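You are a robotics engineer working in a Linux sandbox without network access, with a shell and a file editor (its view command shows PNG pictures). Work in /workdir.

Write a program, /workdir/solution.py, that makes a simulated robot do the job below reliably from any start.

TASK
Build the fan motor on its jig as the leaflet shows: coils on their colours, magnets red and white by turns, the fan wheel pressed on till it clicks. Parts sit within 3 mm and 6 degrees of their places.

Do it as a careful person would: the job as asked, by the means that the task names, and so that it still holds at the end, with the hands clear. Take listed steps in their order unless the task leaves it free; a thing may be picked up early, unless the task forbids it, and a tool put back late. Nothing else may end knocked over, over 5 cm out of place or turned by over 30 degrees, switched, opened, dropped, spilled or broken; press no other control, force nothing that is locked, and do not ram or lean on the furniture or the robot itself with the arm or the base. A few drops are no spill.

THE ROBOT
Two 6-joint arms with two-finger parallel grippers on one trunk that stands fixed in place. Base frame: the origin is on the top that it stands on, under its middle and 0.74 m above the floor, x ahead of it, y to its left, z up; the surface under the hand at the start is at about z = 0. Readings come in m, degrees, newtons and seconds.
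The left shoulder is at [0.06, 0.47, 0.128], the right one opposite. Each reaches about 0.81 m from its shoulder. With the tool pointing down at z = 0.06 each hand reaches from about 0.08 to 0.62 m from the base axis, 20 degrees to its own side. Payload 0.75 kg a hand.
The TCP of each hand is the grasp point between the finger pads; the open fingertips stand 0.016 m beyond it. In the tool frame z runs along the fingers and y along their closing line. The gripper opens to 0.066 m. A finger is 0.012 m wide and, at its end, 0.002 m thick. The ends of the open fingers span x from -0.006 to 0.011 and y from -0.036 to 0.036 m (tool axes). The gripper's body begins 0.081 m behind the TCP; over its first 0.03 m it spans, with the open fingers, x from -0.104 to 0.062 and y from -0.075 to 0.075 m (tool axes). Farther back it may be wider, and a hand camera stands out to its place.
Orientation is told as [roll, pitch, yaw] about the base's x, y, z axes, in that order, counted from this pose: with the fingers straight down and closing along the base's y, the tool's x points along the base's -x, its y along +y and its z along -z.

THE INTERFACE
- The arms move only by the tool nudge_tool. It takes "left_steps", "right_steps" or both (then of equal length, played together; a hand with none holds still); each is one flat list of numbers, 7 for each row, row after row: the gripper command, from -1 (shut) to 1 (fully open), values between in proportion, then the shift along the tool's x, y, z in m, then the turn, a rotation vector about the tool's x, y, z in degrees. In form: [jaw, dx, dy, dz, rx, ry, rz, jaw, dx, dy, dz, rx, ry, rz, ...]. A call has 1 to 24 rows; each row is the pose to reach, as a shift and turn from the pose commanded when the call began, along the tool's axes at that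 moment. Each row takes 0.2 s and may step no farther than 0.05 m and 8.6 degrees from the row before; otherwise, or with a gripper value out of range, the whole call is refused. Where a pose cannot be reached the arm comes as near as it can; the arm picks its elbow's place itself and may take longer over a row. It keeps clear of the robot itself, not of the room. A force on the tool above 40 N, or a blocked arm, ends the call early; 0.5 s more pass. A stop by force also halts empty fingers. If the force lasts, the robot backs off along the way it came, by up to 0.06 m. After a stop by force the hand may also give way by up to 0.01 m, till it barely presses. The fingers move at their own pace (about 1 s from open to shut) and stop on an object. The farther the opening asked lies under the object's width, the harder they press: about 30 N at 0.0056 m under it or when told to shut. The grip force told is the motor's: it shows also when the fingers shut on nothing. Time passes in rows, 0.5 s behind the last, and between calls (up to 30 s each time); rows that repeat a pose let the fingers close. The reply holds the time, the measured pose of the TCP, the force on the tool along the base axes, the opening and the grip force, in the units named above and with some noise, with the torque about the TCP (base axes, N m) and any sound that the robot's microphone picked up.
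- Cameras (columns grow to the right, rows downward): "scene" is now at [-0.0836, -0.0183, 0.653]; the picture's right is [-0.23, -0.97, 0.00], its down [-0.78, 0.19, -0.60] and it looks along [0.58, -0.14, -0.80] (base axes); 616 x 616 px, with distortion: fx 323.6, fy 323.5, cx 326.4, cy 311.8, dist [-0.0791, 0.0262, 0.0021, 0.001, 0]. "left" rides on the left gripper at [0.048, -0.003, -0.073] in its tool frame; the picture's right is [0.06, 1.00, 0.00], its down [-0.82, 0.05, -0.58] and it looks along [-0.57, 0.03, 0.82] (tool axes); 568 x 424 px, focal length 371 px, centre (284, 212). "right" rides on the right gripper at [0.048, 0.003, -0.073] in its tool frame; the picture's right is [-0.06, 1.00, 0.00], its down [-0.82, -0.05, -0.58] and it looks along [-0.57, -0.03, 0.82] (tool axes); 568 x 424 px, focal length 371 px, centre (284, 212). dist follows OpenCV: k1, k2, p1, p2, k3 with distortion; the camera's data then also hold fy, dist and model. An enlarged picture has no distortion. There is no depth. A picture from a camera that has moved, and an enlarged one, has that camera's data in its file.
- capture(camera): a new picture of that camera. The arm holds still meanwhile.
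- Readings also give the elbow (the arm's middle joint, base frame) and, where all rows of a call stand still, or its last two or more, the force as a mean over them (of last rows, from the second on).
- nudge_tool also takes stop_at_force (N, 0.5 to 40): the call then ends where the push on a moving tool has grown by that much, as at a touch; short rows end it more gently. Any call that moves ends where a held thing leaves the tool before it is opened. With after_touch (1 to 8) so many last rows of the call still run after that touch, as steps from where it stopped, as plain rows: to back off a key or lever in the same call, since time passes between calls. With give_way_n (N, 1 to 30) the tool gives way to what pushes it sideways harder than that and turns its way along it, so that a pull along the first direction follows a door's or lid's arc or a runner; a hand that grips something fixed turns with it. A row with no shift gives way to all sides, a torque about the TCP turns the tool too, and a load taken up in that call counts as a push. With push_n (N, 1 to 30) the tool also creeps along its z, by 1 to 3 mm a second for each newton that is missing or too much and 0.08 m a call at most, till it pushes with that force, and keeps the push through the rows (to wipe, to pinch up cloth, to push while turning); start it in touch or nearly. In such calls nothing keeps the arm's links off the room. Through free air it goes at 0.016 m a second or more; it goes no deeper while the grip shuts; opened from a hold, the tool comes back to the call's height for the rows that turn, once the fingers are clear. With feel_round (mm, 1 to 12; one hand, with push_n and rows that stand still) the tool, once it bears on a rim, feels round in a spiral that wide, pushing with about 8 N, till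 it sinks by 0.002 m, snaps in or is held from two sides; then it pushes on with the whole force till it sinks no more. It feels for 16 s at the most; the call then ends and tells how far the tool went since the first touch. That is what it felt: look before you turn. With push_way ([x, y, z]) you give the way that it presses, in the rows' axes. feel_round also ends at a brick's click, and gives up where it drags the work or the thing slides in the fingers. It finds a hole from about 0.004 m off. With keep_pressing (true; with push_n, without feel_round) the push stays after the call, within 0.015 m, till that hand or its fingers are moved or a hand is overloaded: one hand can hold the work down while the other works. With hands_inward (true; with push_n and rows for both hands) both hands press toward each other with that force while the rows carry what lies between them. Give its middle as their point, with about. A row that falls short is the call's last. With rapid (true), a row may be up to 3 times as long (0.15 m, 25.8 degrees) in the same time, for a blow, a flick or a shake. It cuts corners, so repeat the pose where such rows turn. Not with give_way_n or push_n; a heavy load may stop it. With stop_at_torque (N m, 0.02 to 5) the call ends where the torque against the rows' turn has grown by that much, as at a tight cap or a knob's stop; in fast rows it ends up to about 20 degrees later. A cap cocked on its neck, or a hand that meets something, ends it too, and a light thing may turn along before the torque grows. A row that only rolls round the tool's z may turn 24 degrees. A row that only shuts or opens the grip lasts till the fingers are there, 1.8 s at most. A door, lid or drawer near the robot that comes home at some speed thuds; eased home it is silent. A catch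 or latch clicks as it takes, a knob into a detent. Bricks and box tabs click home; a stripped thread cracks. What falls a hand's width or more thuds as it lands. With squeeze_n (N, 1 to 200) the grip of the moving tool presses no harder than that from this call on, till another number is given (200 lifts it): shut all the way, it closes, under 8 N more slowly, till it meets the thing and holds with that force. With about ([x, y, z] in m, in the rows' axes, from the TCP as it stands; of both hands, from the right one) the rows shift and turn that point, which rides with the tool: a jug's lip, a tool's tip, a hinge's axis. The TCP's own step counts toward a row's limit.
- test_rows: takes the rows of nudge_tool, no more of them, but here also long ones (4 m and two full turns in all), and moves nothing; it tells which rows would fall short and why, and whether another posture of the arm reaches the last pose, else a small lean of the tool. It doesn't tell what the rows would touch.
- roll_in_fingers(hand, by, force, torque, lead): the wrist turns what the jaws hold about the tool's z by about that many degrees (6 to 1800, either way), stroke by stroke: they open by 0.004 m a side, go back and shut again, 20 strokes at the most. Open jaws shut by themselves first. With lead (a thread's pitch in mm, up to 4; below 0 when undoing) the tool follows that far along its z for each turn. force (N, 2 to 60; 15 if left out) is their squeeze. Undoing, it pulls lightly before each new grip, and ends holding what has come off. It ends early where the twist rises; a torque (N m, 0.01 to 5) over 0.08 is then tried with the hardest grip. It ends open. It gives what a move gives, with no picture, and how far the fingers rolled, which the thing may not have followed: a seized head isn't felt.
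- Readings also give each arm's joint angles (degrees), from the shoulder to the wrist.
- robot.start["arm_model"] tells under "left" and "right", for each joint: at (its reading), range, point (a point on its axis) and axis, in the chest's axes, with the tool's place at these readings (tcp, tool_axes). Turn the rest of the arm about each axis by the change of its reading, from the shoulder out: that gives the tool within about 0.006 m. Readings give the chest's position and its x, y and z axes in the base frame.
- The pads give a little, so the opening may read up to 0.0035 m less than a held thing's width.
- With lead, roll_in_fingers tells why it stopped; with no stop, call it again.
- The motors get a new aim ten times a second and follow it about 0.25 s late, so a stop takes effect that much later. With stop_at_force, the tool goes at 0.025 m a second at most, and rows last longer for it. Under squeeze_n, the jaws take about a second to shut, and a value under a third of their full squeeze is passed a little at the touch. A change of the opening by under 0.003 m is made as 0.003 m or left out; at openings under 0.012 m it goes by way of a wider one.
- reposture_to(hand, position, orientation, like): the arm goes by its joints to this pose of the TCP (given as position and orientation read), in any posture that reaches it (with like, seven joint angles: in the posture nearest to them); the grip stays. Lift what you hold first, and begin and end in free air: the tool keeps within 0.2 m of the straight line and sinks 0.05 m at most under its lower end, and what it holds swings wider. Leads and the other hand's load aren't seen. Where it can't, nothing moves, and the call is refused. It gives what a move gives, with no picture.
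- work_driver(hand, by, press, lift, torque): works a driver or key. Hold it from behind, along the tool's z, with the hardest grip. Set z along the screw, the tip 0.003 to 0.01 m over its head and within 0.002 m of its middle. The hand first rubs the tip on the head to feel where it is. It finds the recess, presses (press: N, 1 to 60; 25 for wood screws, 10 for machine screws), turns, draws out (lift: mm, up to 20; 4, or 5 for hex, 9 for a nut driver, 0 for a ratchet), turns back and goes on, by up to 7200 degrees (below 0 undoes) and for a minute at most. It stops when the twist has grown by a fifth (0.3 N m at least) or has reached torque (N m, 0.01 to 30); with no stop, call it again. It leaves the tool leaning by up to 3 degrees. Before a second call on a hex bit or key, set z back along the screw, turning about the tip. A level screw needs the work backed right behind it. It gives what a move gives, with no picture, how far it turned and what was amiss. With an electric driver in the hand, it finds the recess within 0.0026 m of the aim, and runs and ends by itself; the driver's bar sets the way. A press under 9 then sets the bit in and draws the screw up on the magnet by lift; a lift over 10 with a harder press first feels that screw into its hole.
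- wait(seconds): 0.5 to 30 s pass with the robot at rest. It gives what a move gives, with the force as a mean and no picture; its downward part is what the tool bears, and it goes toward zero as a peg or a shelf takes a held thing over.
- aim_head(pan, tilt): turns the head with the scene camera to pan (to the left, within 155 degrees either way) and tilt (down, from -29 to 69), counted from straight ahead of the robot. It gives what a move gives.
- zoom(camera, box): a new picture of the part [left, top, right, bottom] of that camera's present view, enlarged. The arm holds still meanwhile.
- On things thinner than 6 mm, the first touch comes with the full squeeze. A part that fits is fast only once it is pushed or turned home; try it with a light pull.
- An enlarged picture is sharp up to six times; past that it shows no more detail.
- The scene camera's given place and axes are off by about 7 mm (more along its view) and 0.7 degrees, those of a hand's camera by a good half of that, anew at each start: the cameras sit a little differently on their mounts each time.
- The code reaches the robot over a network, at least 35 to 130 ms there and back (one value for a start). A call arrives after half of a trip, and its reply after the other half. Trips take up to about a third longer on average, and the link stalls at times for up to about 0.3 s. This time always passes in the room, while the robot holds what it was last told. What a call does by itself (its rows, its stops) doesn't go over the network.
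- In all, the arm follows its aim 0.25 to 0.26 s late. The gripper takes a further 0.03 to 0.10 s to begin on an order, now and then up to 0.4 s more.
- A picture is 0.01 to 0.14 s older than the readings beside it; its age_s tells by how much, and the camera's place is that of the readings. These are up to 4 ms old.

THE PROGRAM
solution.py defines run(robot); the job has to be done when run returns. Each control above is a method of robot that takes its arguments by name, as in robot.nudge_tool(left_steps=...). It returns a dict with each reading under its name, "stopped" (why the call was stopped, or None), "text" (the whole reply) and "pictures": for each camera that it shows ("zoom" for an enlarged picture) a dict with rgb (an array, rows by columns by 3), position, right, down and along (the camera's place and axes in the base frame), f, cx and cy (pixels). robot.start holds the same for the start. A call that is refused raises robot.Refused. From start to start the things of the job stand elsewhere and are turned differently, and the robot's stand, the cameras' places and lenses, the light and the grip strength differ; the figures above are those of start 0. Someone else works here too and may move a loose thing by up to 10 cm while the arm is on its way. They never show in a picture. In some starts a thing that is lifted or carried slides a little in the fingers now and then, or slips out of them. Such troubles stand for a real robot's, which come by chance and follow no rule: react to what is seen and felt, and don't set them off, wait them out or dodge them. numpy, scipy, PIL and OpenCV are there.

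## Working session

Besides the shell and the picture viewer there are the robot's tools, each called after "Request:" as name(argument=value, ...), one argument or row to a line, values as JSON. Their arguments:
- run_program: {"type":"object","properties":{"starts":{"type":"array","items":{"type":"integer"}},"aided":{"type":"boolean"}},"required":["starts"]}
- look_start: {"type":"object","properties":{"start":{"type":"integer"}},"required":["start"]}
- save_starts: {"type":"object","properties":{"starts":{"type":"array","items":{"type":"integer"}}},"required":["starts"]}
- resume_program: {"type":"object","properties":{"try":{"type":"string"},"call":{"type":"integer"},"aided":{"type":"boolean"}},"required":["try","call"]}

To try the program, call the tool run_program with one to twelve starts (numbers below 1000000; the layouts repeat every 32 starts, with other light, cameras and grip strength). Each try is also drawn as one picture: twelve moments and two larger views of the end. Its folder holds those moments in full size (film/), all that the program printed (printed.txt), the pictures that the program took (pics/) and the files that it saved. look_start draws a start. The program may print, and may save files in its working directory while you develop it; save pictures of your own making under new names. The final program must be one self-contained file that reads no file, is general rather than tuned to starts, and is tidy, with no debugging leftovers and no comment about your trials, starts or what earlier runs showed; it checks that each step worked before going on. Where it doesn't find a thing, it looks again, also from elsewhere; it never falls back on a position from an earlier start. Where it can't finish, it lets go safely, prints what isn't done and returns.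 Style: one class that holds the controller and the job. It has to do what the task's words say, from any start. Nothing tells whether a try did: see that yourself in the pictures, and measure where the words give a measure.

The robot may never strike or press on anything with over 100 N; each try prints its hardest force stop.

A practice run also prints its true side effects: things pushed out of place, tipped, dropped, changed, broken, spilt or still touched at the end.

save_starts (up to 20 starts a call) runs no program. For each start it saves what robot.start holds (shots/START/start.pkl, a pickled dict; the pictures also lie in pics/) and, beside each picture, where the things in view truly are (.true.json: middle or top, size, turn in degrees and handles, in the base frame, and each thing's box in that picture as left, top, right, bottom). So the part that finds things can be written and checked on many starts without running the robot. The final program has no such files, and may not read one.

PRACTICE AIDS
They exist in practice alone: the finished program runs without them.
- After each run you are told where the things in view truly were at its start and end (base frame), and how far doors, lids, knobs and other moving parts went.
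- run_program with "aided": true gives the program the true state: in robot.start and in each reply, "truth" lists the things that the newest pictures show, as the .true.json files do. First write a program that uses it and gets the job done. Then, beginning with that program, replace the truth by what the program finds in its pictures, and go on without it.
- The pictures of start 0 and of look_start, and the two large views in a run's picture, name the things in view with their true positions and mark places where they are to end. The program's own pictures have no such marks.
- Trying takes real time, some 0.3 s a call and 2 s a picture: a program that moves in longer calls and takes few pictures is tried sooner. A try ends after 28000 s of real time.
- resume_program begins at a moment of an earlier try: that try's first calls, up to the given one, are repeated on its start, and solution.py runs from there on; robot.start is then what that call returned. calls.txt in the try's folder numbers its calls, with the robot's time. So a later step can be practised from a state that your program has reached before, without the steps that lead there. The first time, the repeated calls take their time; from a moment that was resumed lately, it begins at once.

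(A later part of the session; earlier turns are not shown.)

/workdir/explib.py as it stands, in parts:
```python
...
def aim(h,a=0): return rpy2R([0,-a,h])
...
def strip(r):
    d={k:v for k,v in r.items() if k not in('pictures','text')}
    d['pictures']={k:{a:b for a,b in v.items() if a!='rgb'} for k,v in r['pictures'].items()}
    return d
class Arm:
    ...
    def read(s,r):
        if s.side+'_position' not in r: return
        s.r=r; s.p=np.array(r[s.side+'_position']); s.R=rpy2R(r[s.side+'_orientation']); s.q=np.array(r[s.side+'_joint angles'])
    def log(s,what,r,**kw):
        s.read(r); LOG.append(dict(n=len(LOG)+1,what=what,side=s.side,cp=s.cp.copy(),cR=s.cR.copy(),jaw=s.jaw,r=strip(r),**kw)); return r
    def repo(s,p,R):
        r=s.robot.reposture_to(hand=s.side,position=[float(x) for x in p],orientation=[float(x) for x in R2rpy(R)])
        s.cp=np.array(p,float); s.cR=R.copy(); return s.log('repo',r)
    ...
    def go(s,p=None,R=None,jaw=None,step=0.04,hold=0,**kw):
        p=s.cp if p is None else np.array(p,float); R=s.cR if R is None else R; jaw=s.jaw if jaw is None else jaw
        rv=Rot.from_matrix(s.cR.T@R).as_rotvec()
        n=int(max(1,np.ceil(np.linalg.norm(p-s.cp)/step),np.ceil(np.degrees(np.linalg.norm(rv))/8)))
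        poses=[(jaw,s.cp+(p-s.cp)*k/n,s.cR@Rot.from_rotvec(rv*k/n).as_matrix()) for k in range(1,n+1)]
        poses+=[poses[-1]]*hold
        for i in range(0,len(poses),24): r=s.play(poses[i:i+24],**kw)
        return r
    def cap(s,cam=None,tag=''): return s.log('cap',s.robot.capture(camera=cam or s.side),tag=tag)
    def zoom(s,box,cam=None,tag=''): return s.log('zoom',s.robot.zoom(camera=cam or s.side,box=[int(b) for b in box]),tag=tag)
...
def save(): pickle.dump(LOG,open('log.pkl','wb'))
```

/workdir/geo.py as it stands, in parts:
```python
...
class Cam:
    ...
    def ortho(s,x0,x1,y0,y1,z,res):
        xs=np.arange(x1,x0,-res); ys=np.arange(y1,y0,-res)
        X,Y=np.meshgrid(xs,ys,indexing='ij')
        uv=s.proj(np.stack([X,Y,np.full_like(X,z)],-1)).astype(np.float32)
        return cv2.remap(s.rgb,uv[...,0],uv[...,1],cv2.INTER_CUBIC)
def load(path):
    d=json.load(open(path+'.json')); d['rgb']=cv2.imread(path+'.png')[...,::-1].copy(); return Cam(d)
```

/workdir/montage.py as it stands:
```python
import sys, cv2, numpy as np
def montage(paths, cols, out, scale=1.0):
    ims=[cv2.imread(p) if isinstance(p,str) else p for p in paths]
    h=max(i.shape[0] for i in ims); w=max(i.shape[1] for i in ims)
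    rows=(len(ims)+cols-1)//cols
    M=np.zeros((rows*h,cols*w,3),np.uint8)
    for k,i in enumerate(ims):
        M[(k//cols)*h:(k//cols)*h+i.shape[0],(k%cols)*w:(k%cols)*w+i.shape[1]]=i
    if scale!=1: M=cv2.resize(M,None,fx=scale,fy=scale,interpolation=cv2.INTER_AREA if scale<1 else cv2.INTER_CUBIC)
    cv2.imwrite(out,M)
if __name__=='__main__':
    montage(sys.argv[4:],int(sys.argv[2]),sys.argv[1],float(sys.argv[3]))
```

View /workdir/tmp/m.png

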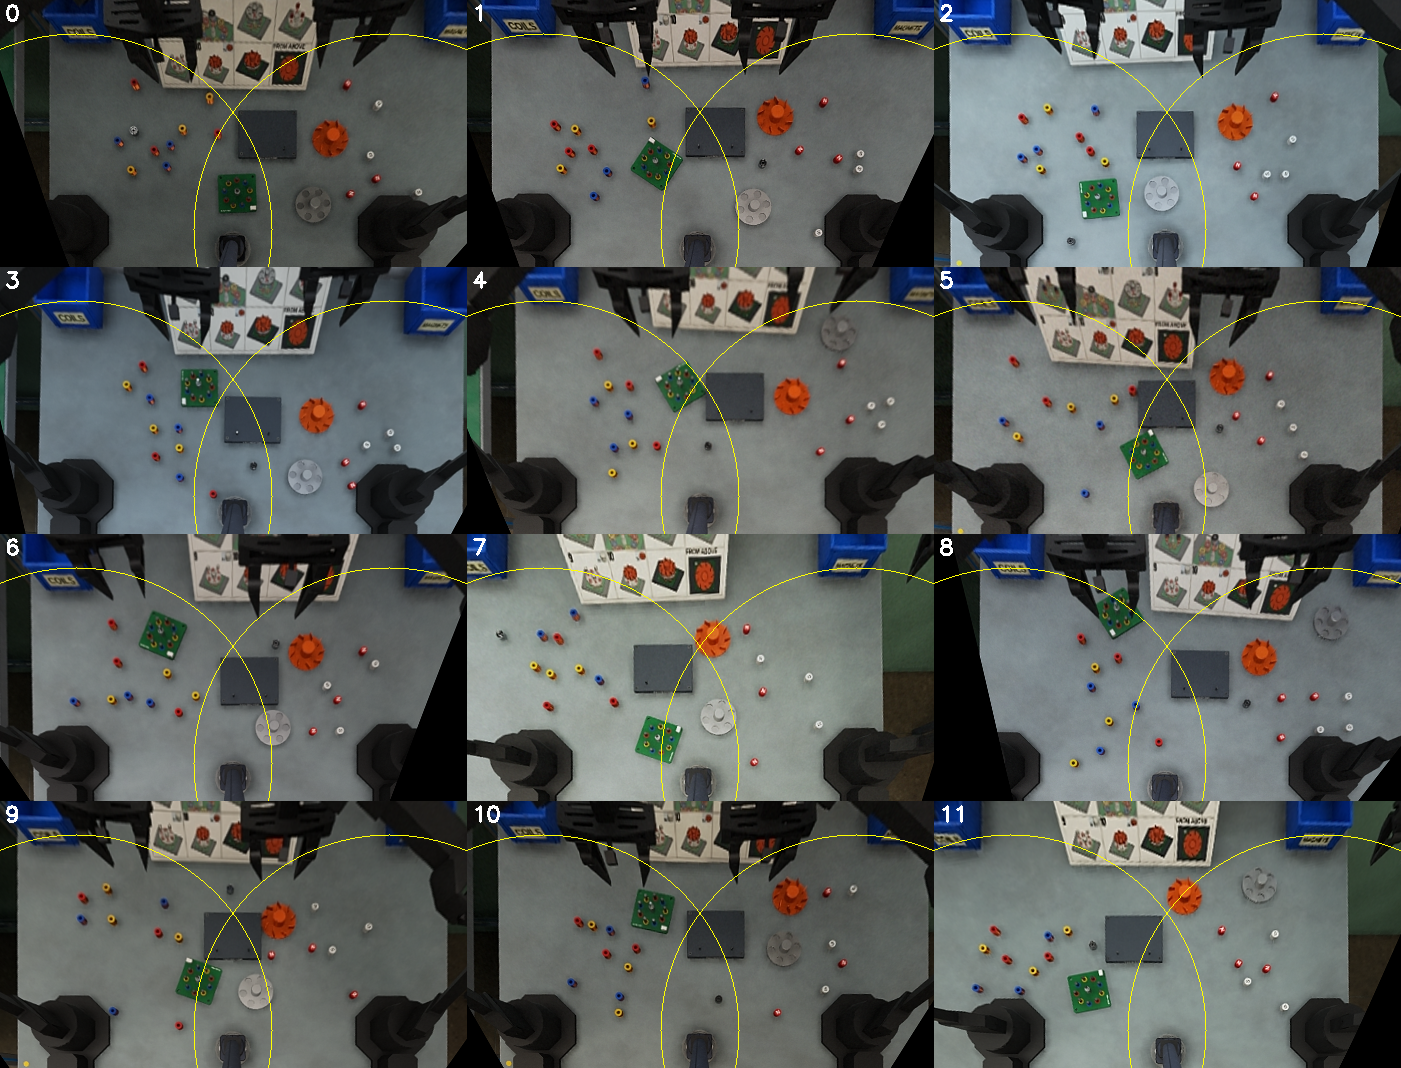

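```bash
cd /workdir; P=runs/005_start0/pics; head -12 runs/005_start0/calls.txt; rm tmp/m.png; python3 montage.py tmp/m.png 3 0.8 $(ls $P/*_left.png | sed -n 2,10p) 
```

```text
1 1.6 s reposture_to
2 3.1 s reposture_to
3 4.5 s nudge_tool
4 4.6 s capture
5 5.9 s nudge_tool
6 6.0 s capture
7 7.2 s nudge_tool
8 7.4 s capture
9 8.6 s nudge_tool
10 8.7 s capture
11 10.8 s nudge_tool
12 10.9 s capture
```

View /workdir/tmp/m.png

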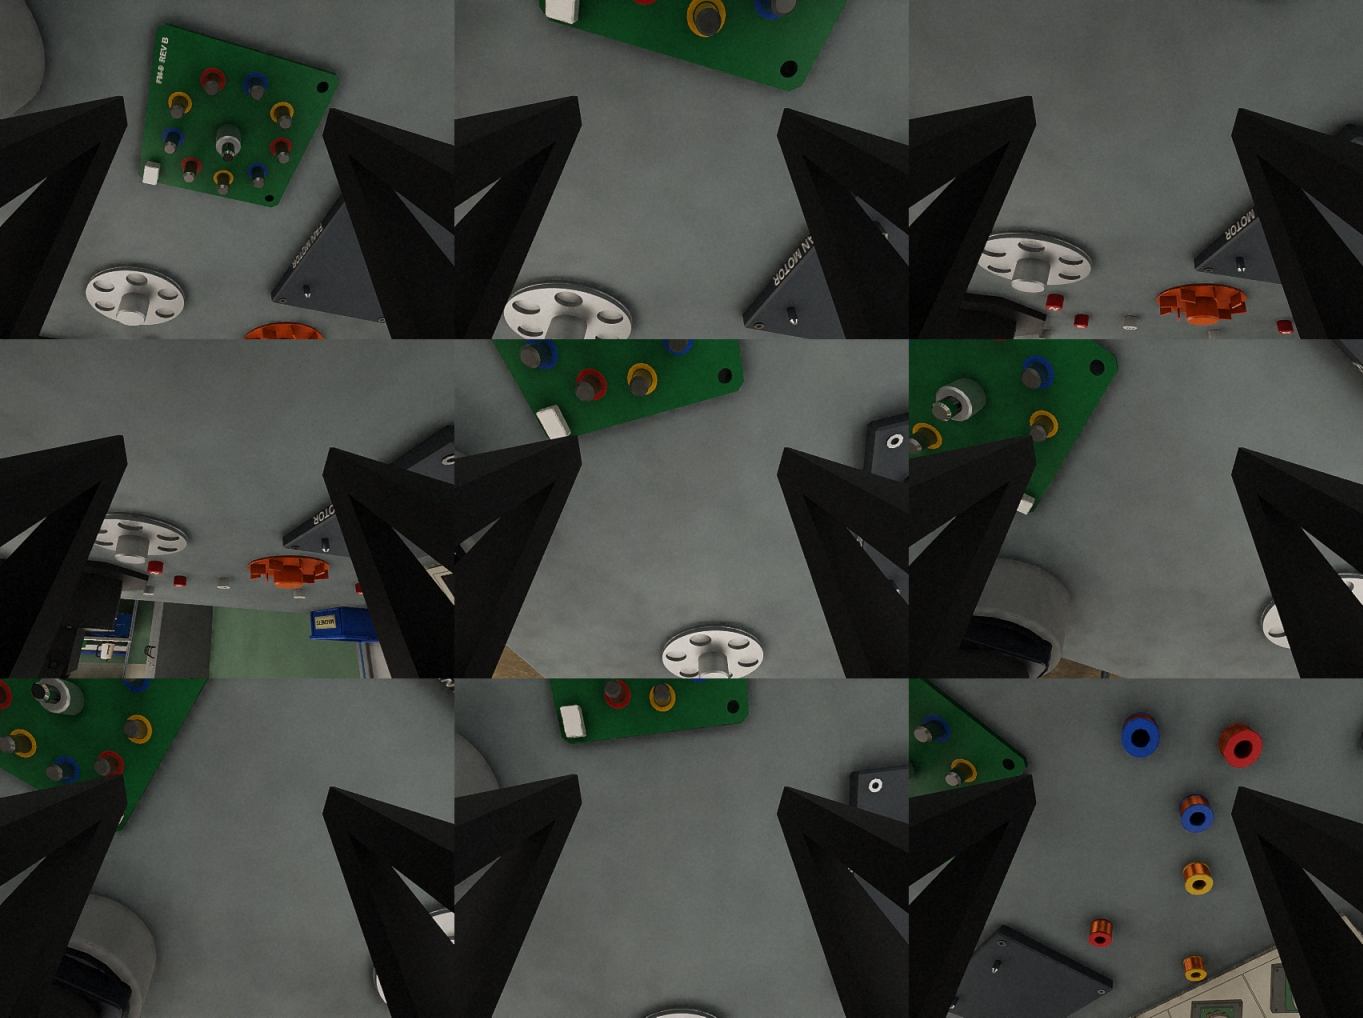

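```bash
cd /workdir; P=runs/005_start0/pics; rm tmp/m.png; python3 montage.py tmp/m.png 3 0.8 $(ls $P/*_left.png | sed -n 11,14p) $(ls $P/*_right.png | sed -n '2,3p;5p;7,8p')
```

```text
(no output)
```

View /workdir/tmp/m.png

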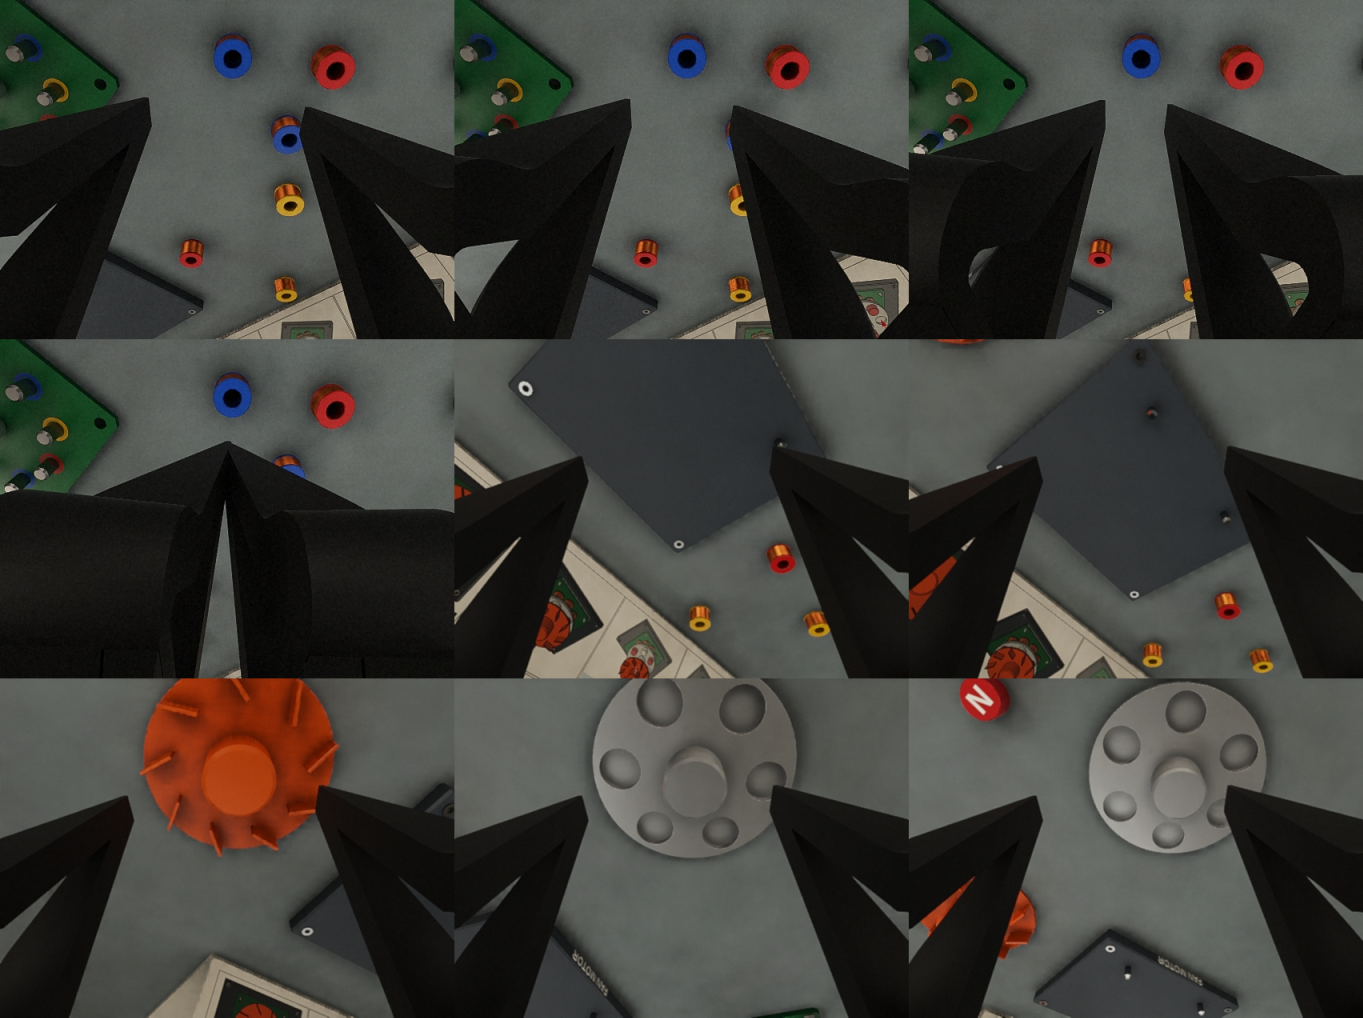

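```bash
cd /workdir; df -h . | tail -1; python3 - <<'EOF'
s=open('explib.py').read()
s=s.replace("d['pictures']={k:{a:b for a,b in v.items() if a!='rgb'} for k,v in r['pictures'].items()}","d['pictures']=r['pictures']")
s+='''
def proj(pic,P):
    q=np.array([pic['right'],pic['down'],pic['along']])@(np.array(P)-pic['position'])
    return np.array([pic['cx']+pic['f']*q[0]/q[2],pic['cy']+pic['f']*q[1]/q[2]]),q[2]
def hd(h): return np.array([np.cos(np.radians(h)),np.sin(np.radians(h)),0])
def view(A,P,h,ang,dist,size,tag,off=16):
    """camera sees P at `ang` from the vertical, `off` degrees above the picture's middle"""
    a=ang-(35-off); R=aim(h,a)
    c=np.array(P)-dist*(hd(h)*np.sin(np.radians(ang))-np.array([0,0,np.cos(np.radians(ang))]))
    p=c-R@np.array([0.048,0,-0.073])+[0,0,0.012]
    assert p[2]>0.065,(p,tag)
    r=A.go(p,R,hold=1)
    r=A.cap(tag=tag); pic=r['pictures'][A.side]
    uv,z=proj(pic,P); w=size/z*371/2
    u=np.clip(uv[0],w*1.34,568-w*1.34); v=np.clip(uv[1],w,424-w)
    if w<200: A.zoom([u-w*1.34,v-w,u+w*1.34,v+w],tag=tag)
    return r
'''
open('explib.py','w').write(s)
EOF
cat > e2.py <<'EOF'
def find(r,name,k=0):
    return np.array([t for t in r['truth'] if t['name']==name][k]['centre'])
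def run(robot):
    L=Arm(robot,'left'); Rr=Arm(robot,'right'); s=robot.start
    Rr.repo([0.33,-0.47,0.25],aim(0))
    L.repo([0.2,0.15,0.15],aim(-60))
    B=find(s,'stator board'); B[2]=0.005
    r=view(L,B,-77,20,0.18,0.16,'board'); B=find(r,'stator board'); B[2]=0.005
    for h,ang,d in [(-77,15,0.17),(-77,35,0.2),(-77,55,0.24),(-40,30,0.19),(-120,30,0.19),(-60,10,0.17)]:
        r=view(L,B,h,ang,d,0.15,'board'); B=find(r,'stator board'); B[2]=0.005
    L.go(L.cp+[0,0,0.05])
    for name,k,h in [('blue coil',0,-50),('double row bearing',0,-30)]:
        P=find(s,name,k)
        for ang,d in [(15,0.16),(40,0.19),(60,0.24)]: view(L,P,h,ang,d,0.06,name)
    L.go([0.33,0.40,0.2],aim(0))
    for name,P,h,sz in [('rotor',find(s,'rotor disc'),60,0.13),('fan',[0.33,-0.285,0.013],35,0.13),('jig',[0.34,-0.1,0.01],45,0.22),('magnet',find(s,'white magnet',1),20,0.06)]:
        for ang,d in [(12,0.18),(35,0.2),(58,0.25)]: view(Rr,P,h,ang,d+(0.05 if name=='jig' else 0),sz,name)
    Rr.go([0.33,-0.47,0.25],aim(0))
    Rr.zoom([280,285,365,370],cam='scene',tag='jig')
    save()
EOF
cat explib.py e2.py > solution.py
```

```text
/dev/vda        252G  1.4G   80G   2% /
```

Request:
run_program(
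  starts=[0],
  aided=true,
)

```text
start 0: the program ran to its end; ended at 61 s after 81 calls; force stops 0; side effects: none; picture: runs/006_start0/film.png
truly, at the start (base frame, m): stator board middle [0.17, -0.012, 0.017], turned 92.0 degrees; red coil middle [0.341, 0.045, 0.008], turned -57.0 degrees; yellow coil middle [0.444, 0.068, 0.008], turned -79.0 degrees; blue coil middle [0.307, 0.183, 0.008], turned 11.0 degrees; red coil middle [0.291, 0.229, 0.008], turned -114.0 degrees; yellow coil middle [0.352, 0.147, 0.008], turned 53.0 degrees; blue coil middle [0.245, 0.194, 0.008], turned -102.0 degrees; red coil middle [0.486, 0.287, 0.008], turned 32.0 degrees; yellow coil middle [0.233, 0.296, 0.008], turned -66.0 degrees; blue coil middle [0.318, 0.335, 0.008], turned -37.0 degrees; double row bearing middle [0.349, 0.29, 0.006], turned 116.0 degrees; rotor disc middle [0.136, -0.235, 0.014], turned 36.0 degrees; red magnet middle [0.166, -0.342, 0.007], turned 170.0 degrees; white magnet middle [0.169, -0.536, 0.007], turned -168.0 degrees; red magnet middle [0.21, -0.417, 0.007], turned -76.0 degrees; white magnet middle [0.277, -0.397, 0.007], turned -77.0 degrees
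truly, at the end (base frame, m): stator board middle [0.17, -0.012, 0.017], turned 92.0 degrees; red coil middle [0.341, 0.045, 0.008], turned -57.0 degrees; yellow coil middle [0.444, 0.068, 0.008], turned -79.0 degrees; blue coil middle [0.307, 0.183, 0.008], turned 11.0 degrees; red coil middle [0.291, 0.229, 0.008], turned -114.0 degrees; yellow coil middle [0.352, 0.147, 0.008], turned 53.0 degrees; blue coil middle [0.245, 0.194, 0.008], turned -102.0 degrees; red coil middle [0.486, 0.287, 0.008], turned 32.0 degrees; yellow coil middle [0.233, 0.296, 0.008], turned -66.0 degrees; blue coil middle [0.318, 0.335, 0.008], turned -37.0 degrees; double row bearing middle [0.349, 0.29, 0.006], turned 116.0 degrees; rotor disc middle [0.136, -0.235, 0.014], turned 36.0 degrees; red magnet middle [0.166, -0.342, 0.007], turned 170.0 degrees; white magnet middle [0.169, -0.536, 0.007], turned -168.0 degrees; red magnet middle [0.21, -0.417, 0.007], turned -76.0 degrees; white magnet middle [0.277, -0.397, 0.007], turned -77.0 degrees
```

```bash
cd /workdir; rm -f tmp/m*.png; python3 - <<'EOF'
import pickle, cv2
from montage import montage
L=pickle.load(open('runs/006_start0/log.pkl','rb'))
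Z=[(i,e) for i,e in enumerate(L) if e['what']=='zoom']
print([(i,e['tag'],e['r']['pictures']['zoom']['rgb'].shape) for i,e in Z])
def im(e,i):
    a=e['r']['pictures']['zoom']['rgb'][...,::-1].copy(); cv2.putText(a,str(i),(5,20),0,0.7,(255,255,255),2); return a
montage([im(e,i) for i,e in Z if e['tag']=='board'][1:5],2,'tmp/m1.png')
montage([im(e,i) for i,e in Z if e['tag'] in('blue coil','double row bearing','magnet')],3,'tmp/m2.png',0.8)
montage([im(e,i) for i,e in Z if e['tag'] in('rotor','fan','jig')][:9],3,'tmp/m3.png',0.8)
EOF
```

```text
[(4, 'board', (424, 568, 3)), (7, 'board', (424, 568, 3)), (10, 'board', (424, 568, 3)), (13, 'board', (424, 568, 3)), (16, 'board', (424, 568, 3)), (19, 'board', (424, 568, 3)), (22, 'board', (424, 568, 3)), (26, 'blue coil', (424, 568, 3)), (29, 'blue coil', (424, 568, 3)), (32, 'blue coil', (424, 568, 3)), (35, 'double row bearing', (424, 568, 3)), (38, 'double row bearing', (424, 568, 3)), (41, 'double row bearing', (424, 568, 3)), (45, 'rotor', (424, 568, 3)), (48, 'rotor', (424, 568, 3)), (51, 'rotor', (424, 568, 3)), (54, 'fan', (424, 568, 3)), (57, 'fan', (424, 568, 3)), (60, 'fan', (424, 568, 3)), (63, 'jig', (424, 568, 3)), (66, 'jig', (424, 568, 3)), (69, 'jig', (424, 568, 3)), (72, 'magnet', (424, 568, 3)), (75, 'magnet', (424, 568, 3)), (78, 'magnet', (424, 568, 3)), (80, 'jig', (616, 616, 3))]
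```

View /workdir/tmp/m1.png

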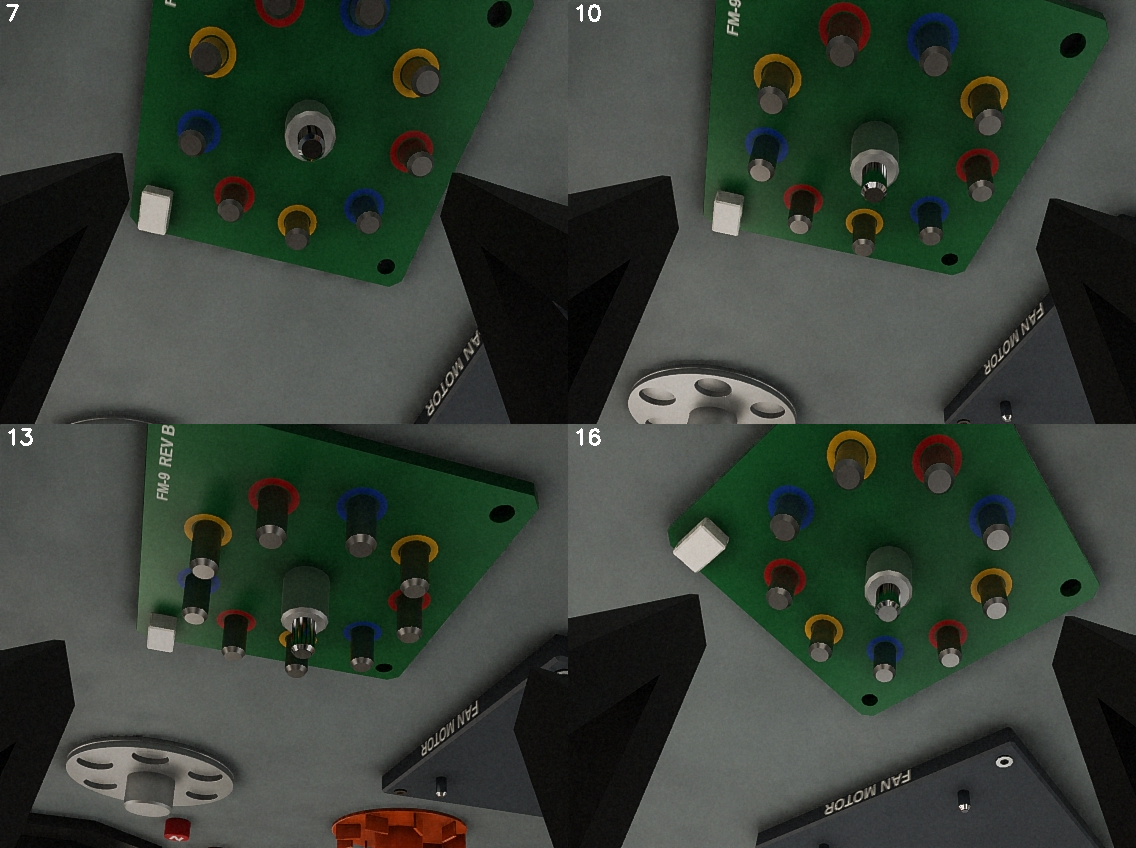

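View /workdir/tmp/m2.png

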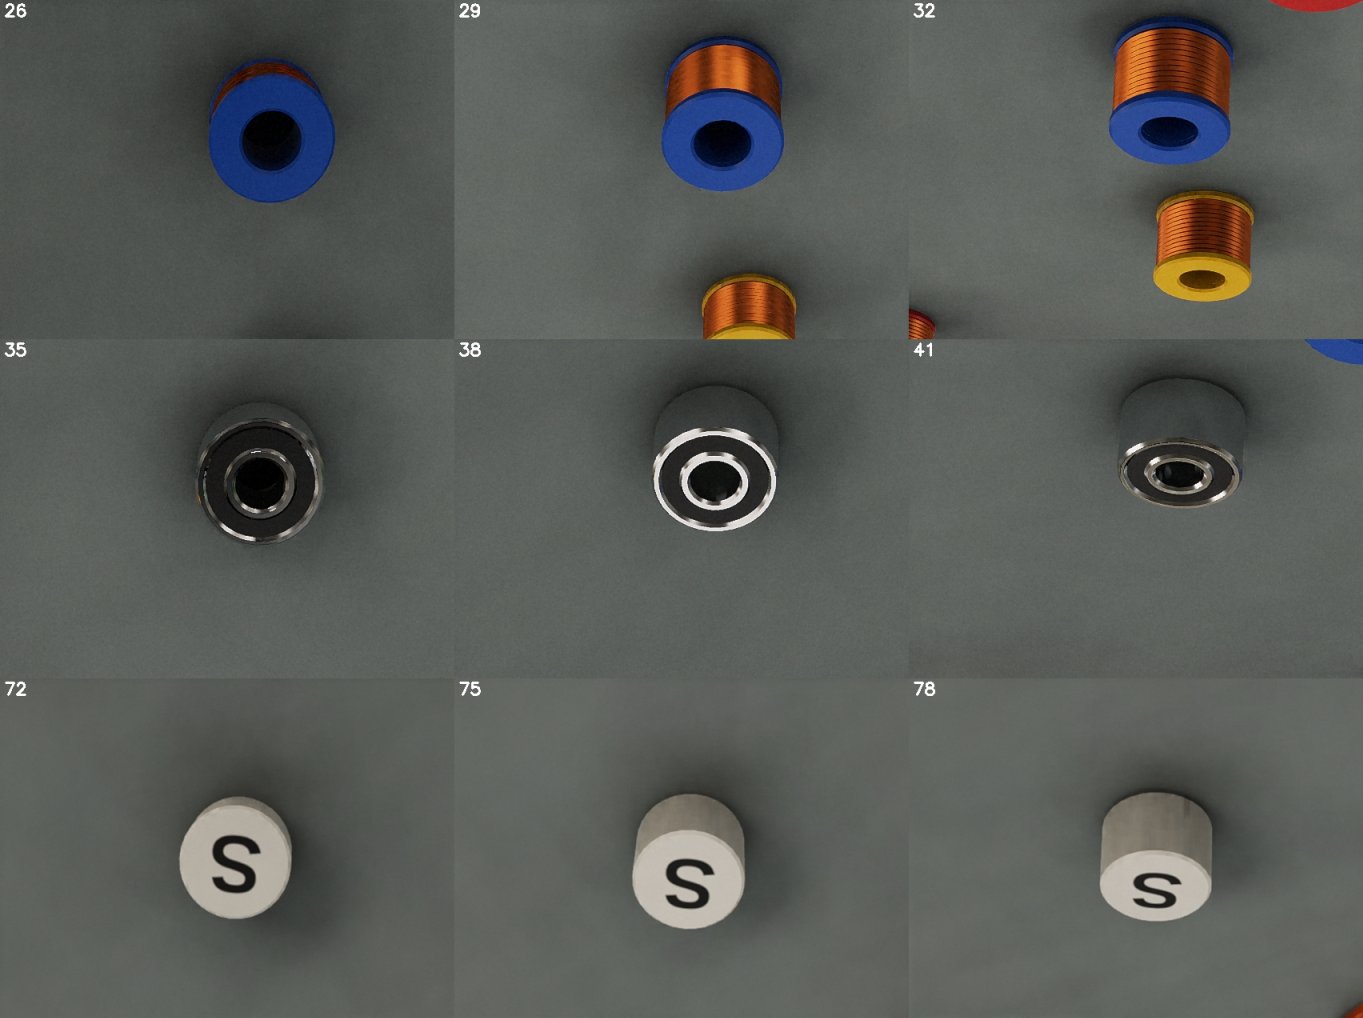

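View /workdir/tmp/m3.png

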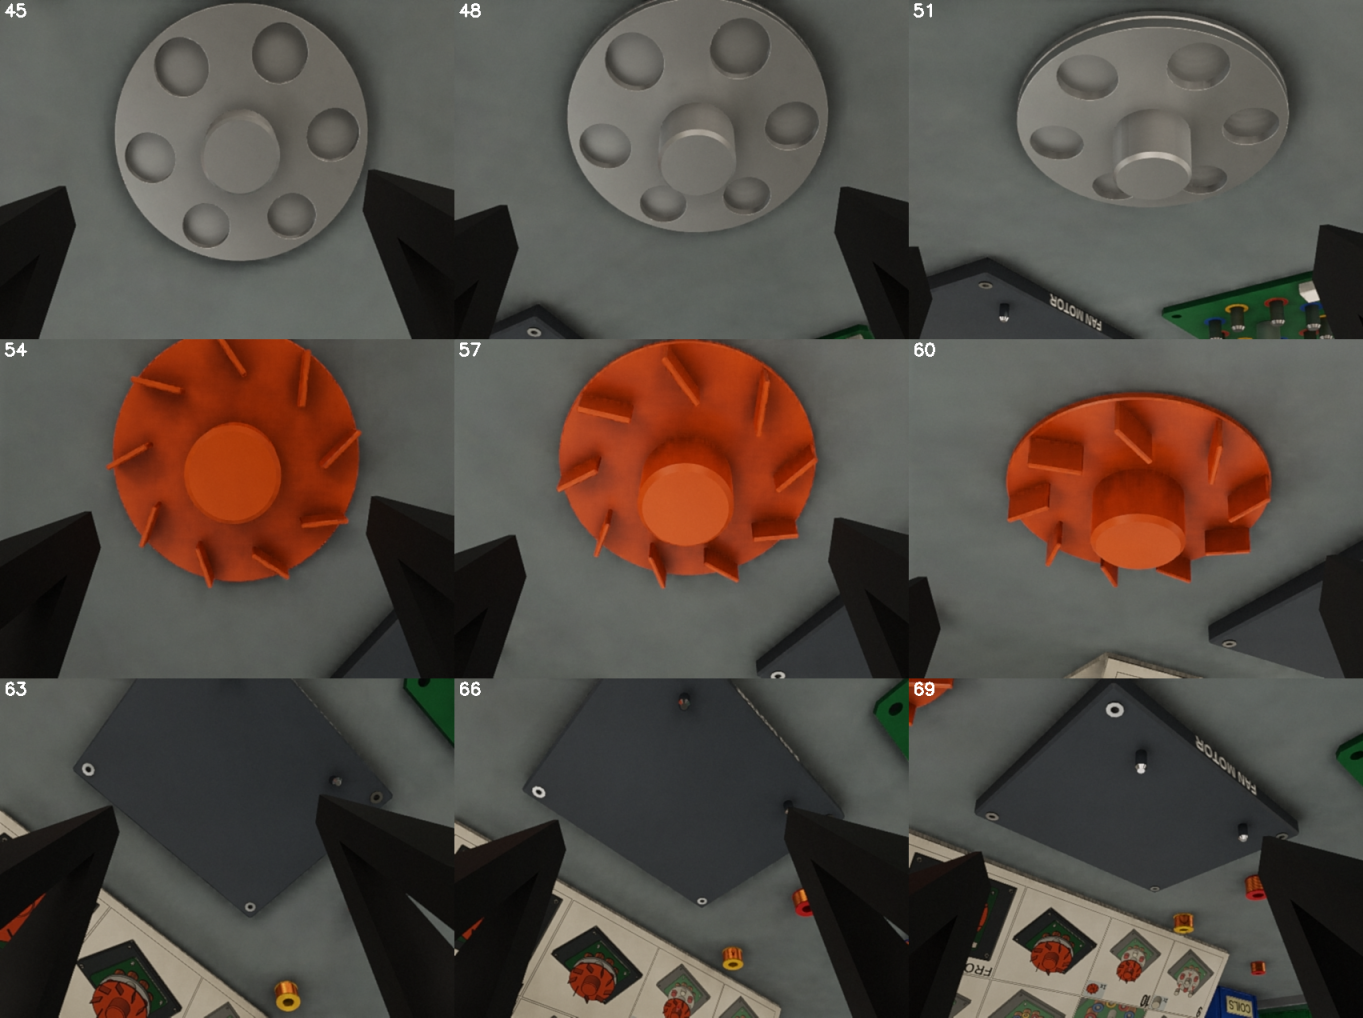

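```bash
cd /workdir
python3 - <<'EOF'
from geo import *
c=load('runs/002_start0/pics/006_zoom')
o=c.ortho(0.10,0.24,-0.082,0.058,0.005,0.0002)[...,::-1].copy()
c=load('runs/003_start0/pics/009_zoom')
o2=c.ortho(0.25,0.44,-0.2,0.0,0.010,0.0002*1.4)[...,::-1].copy()
from montage import montage
montage([o,o2],2,'tmp/m.png')
EOF
```

```text
(no output)
```

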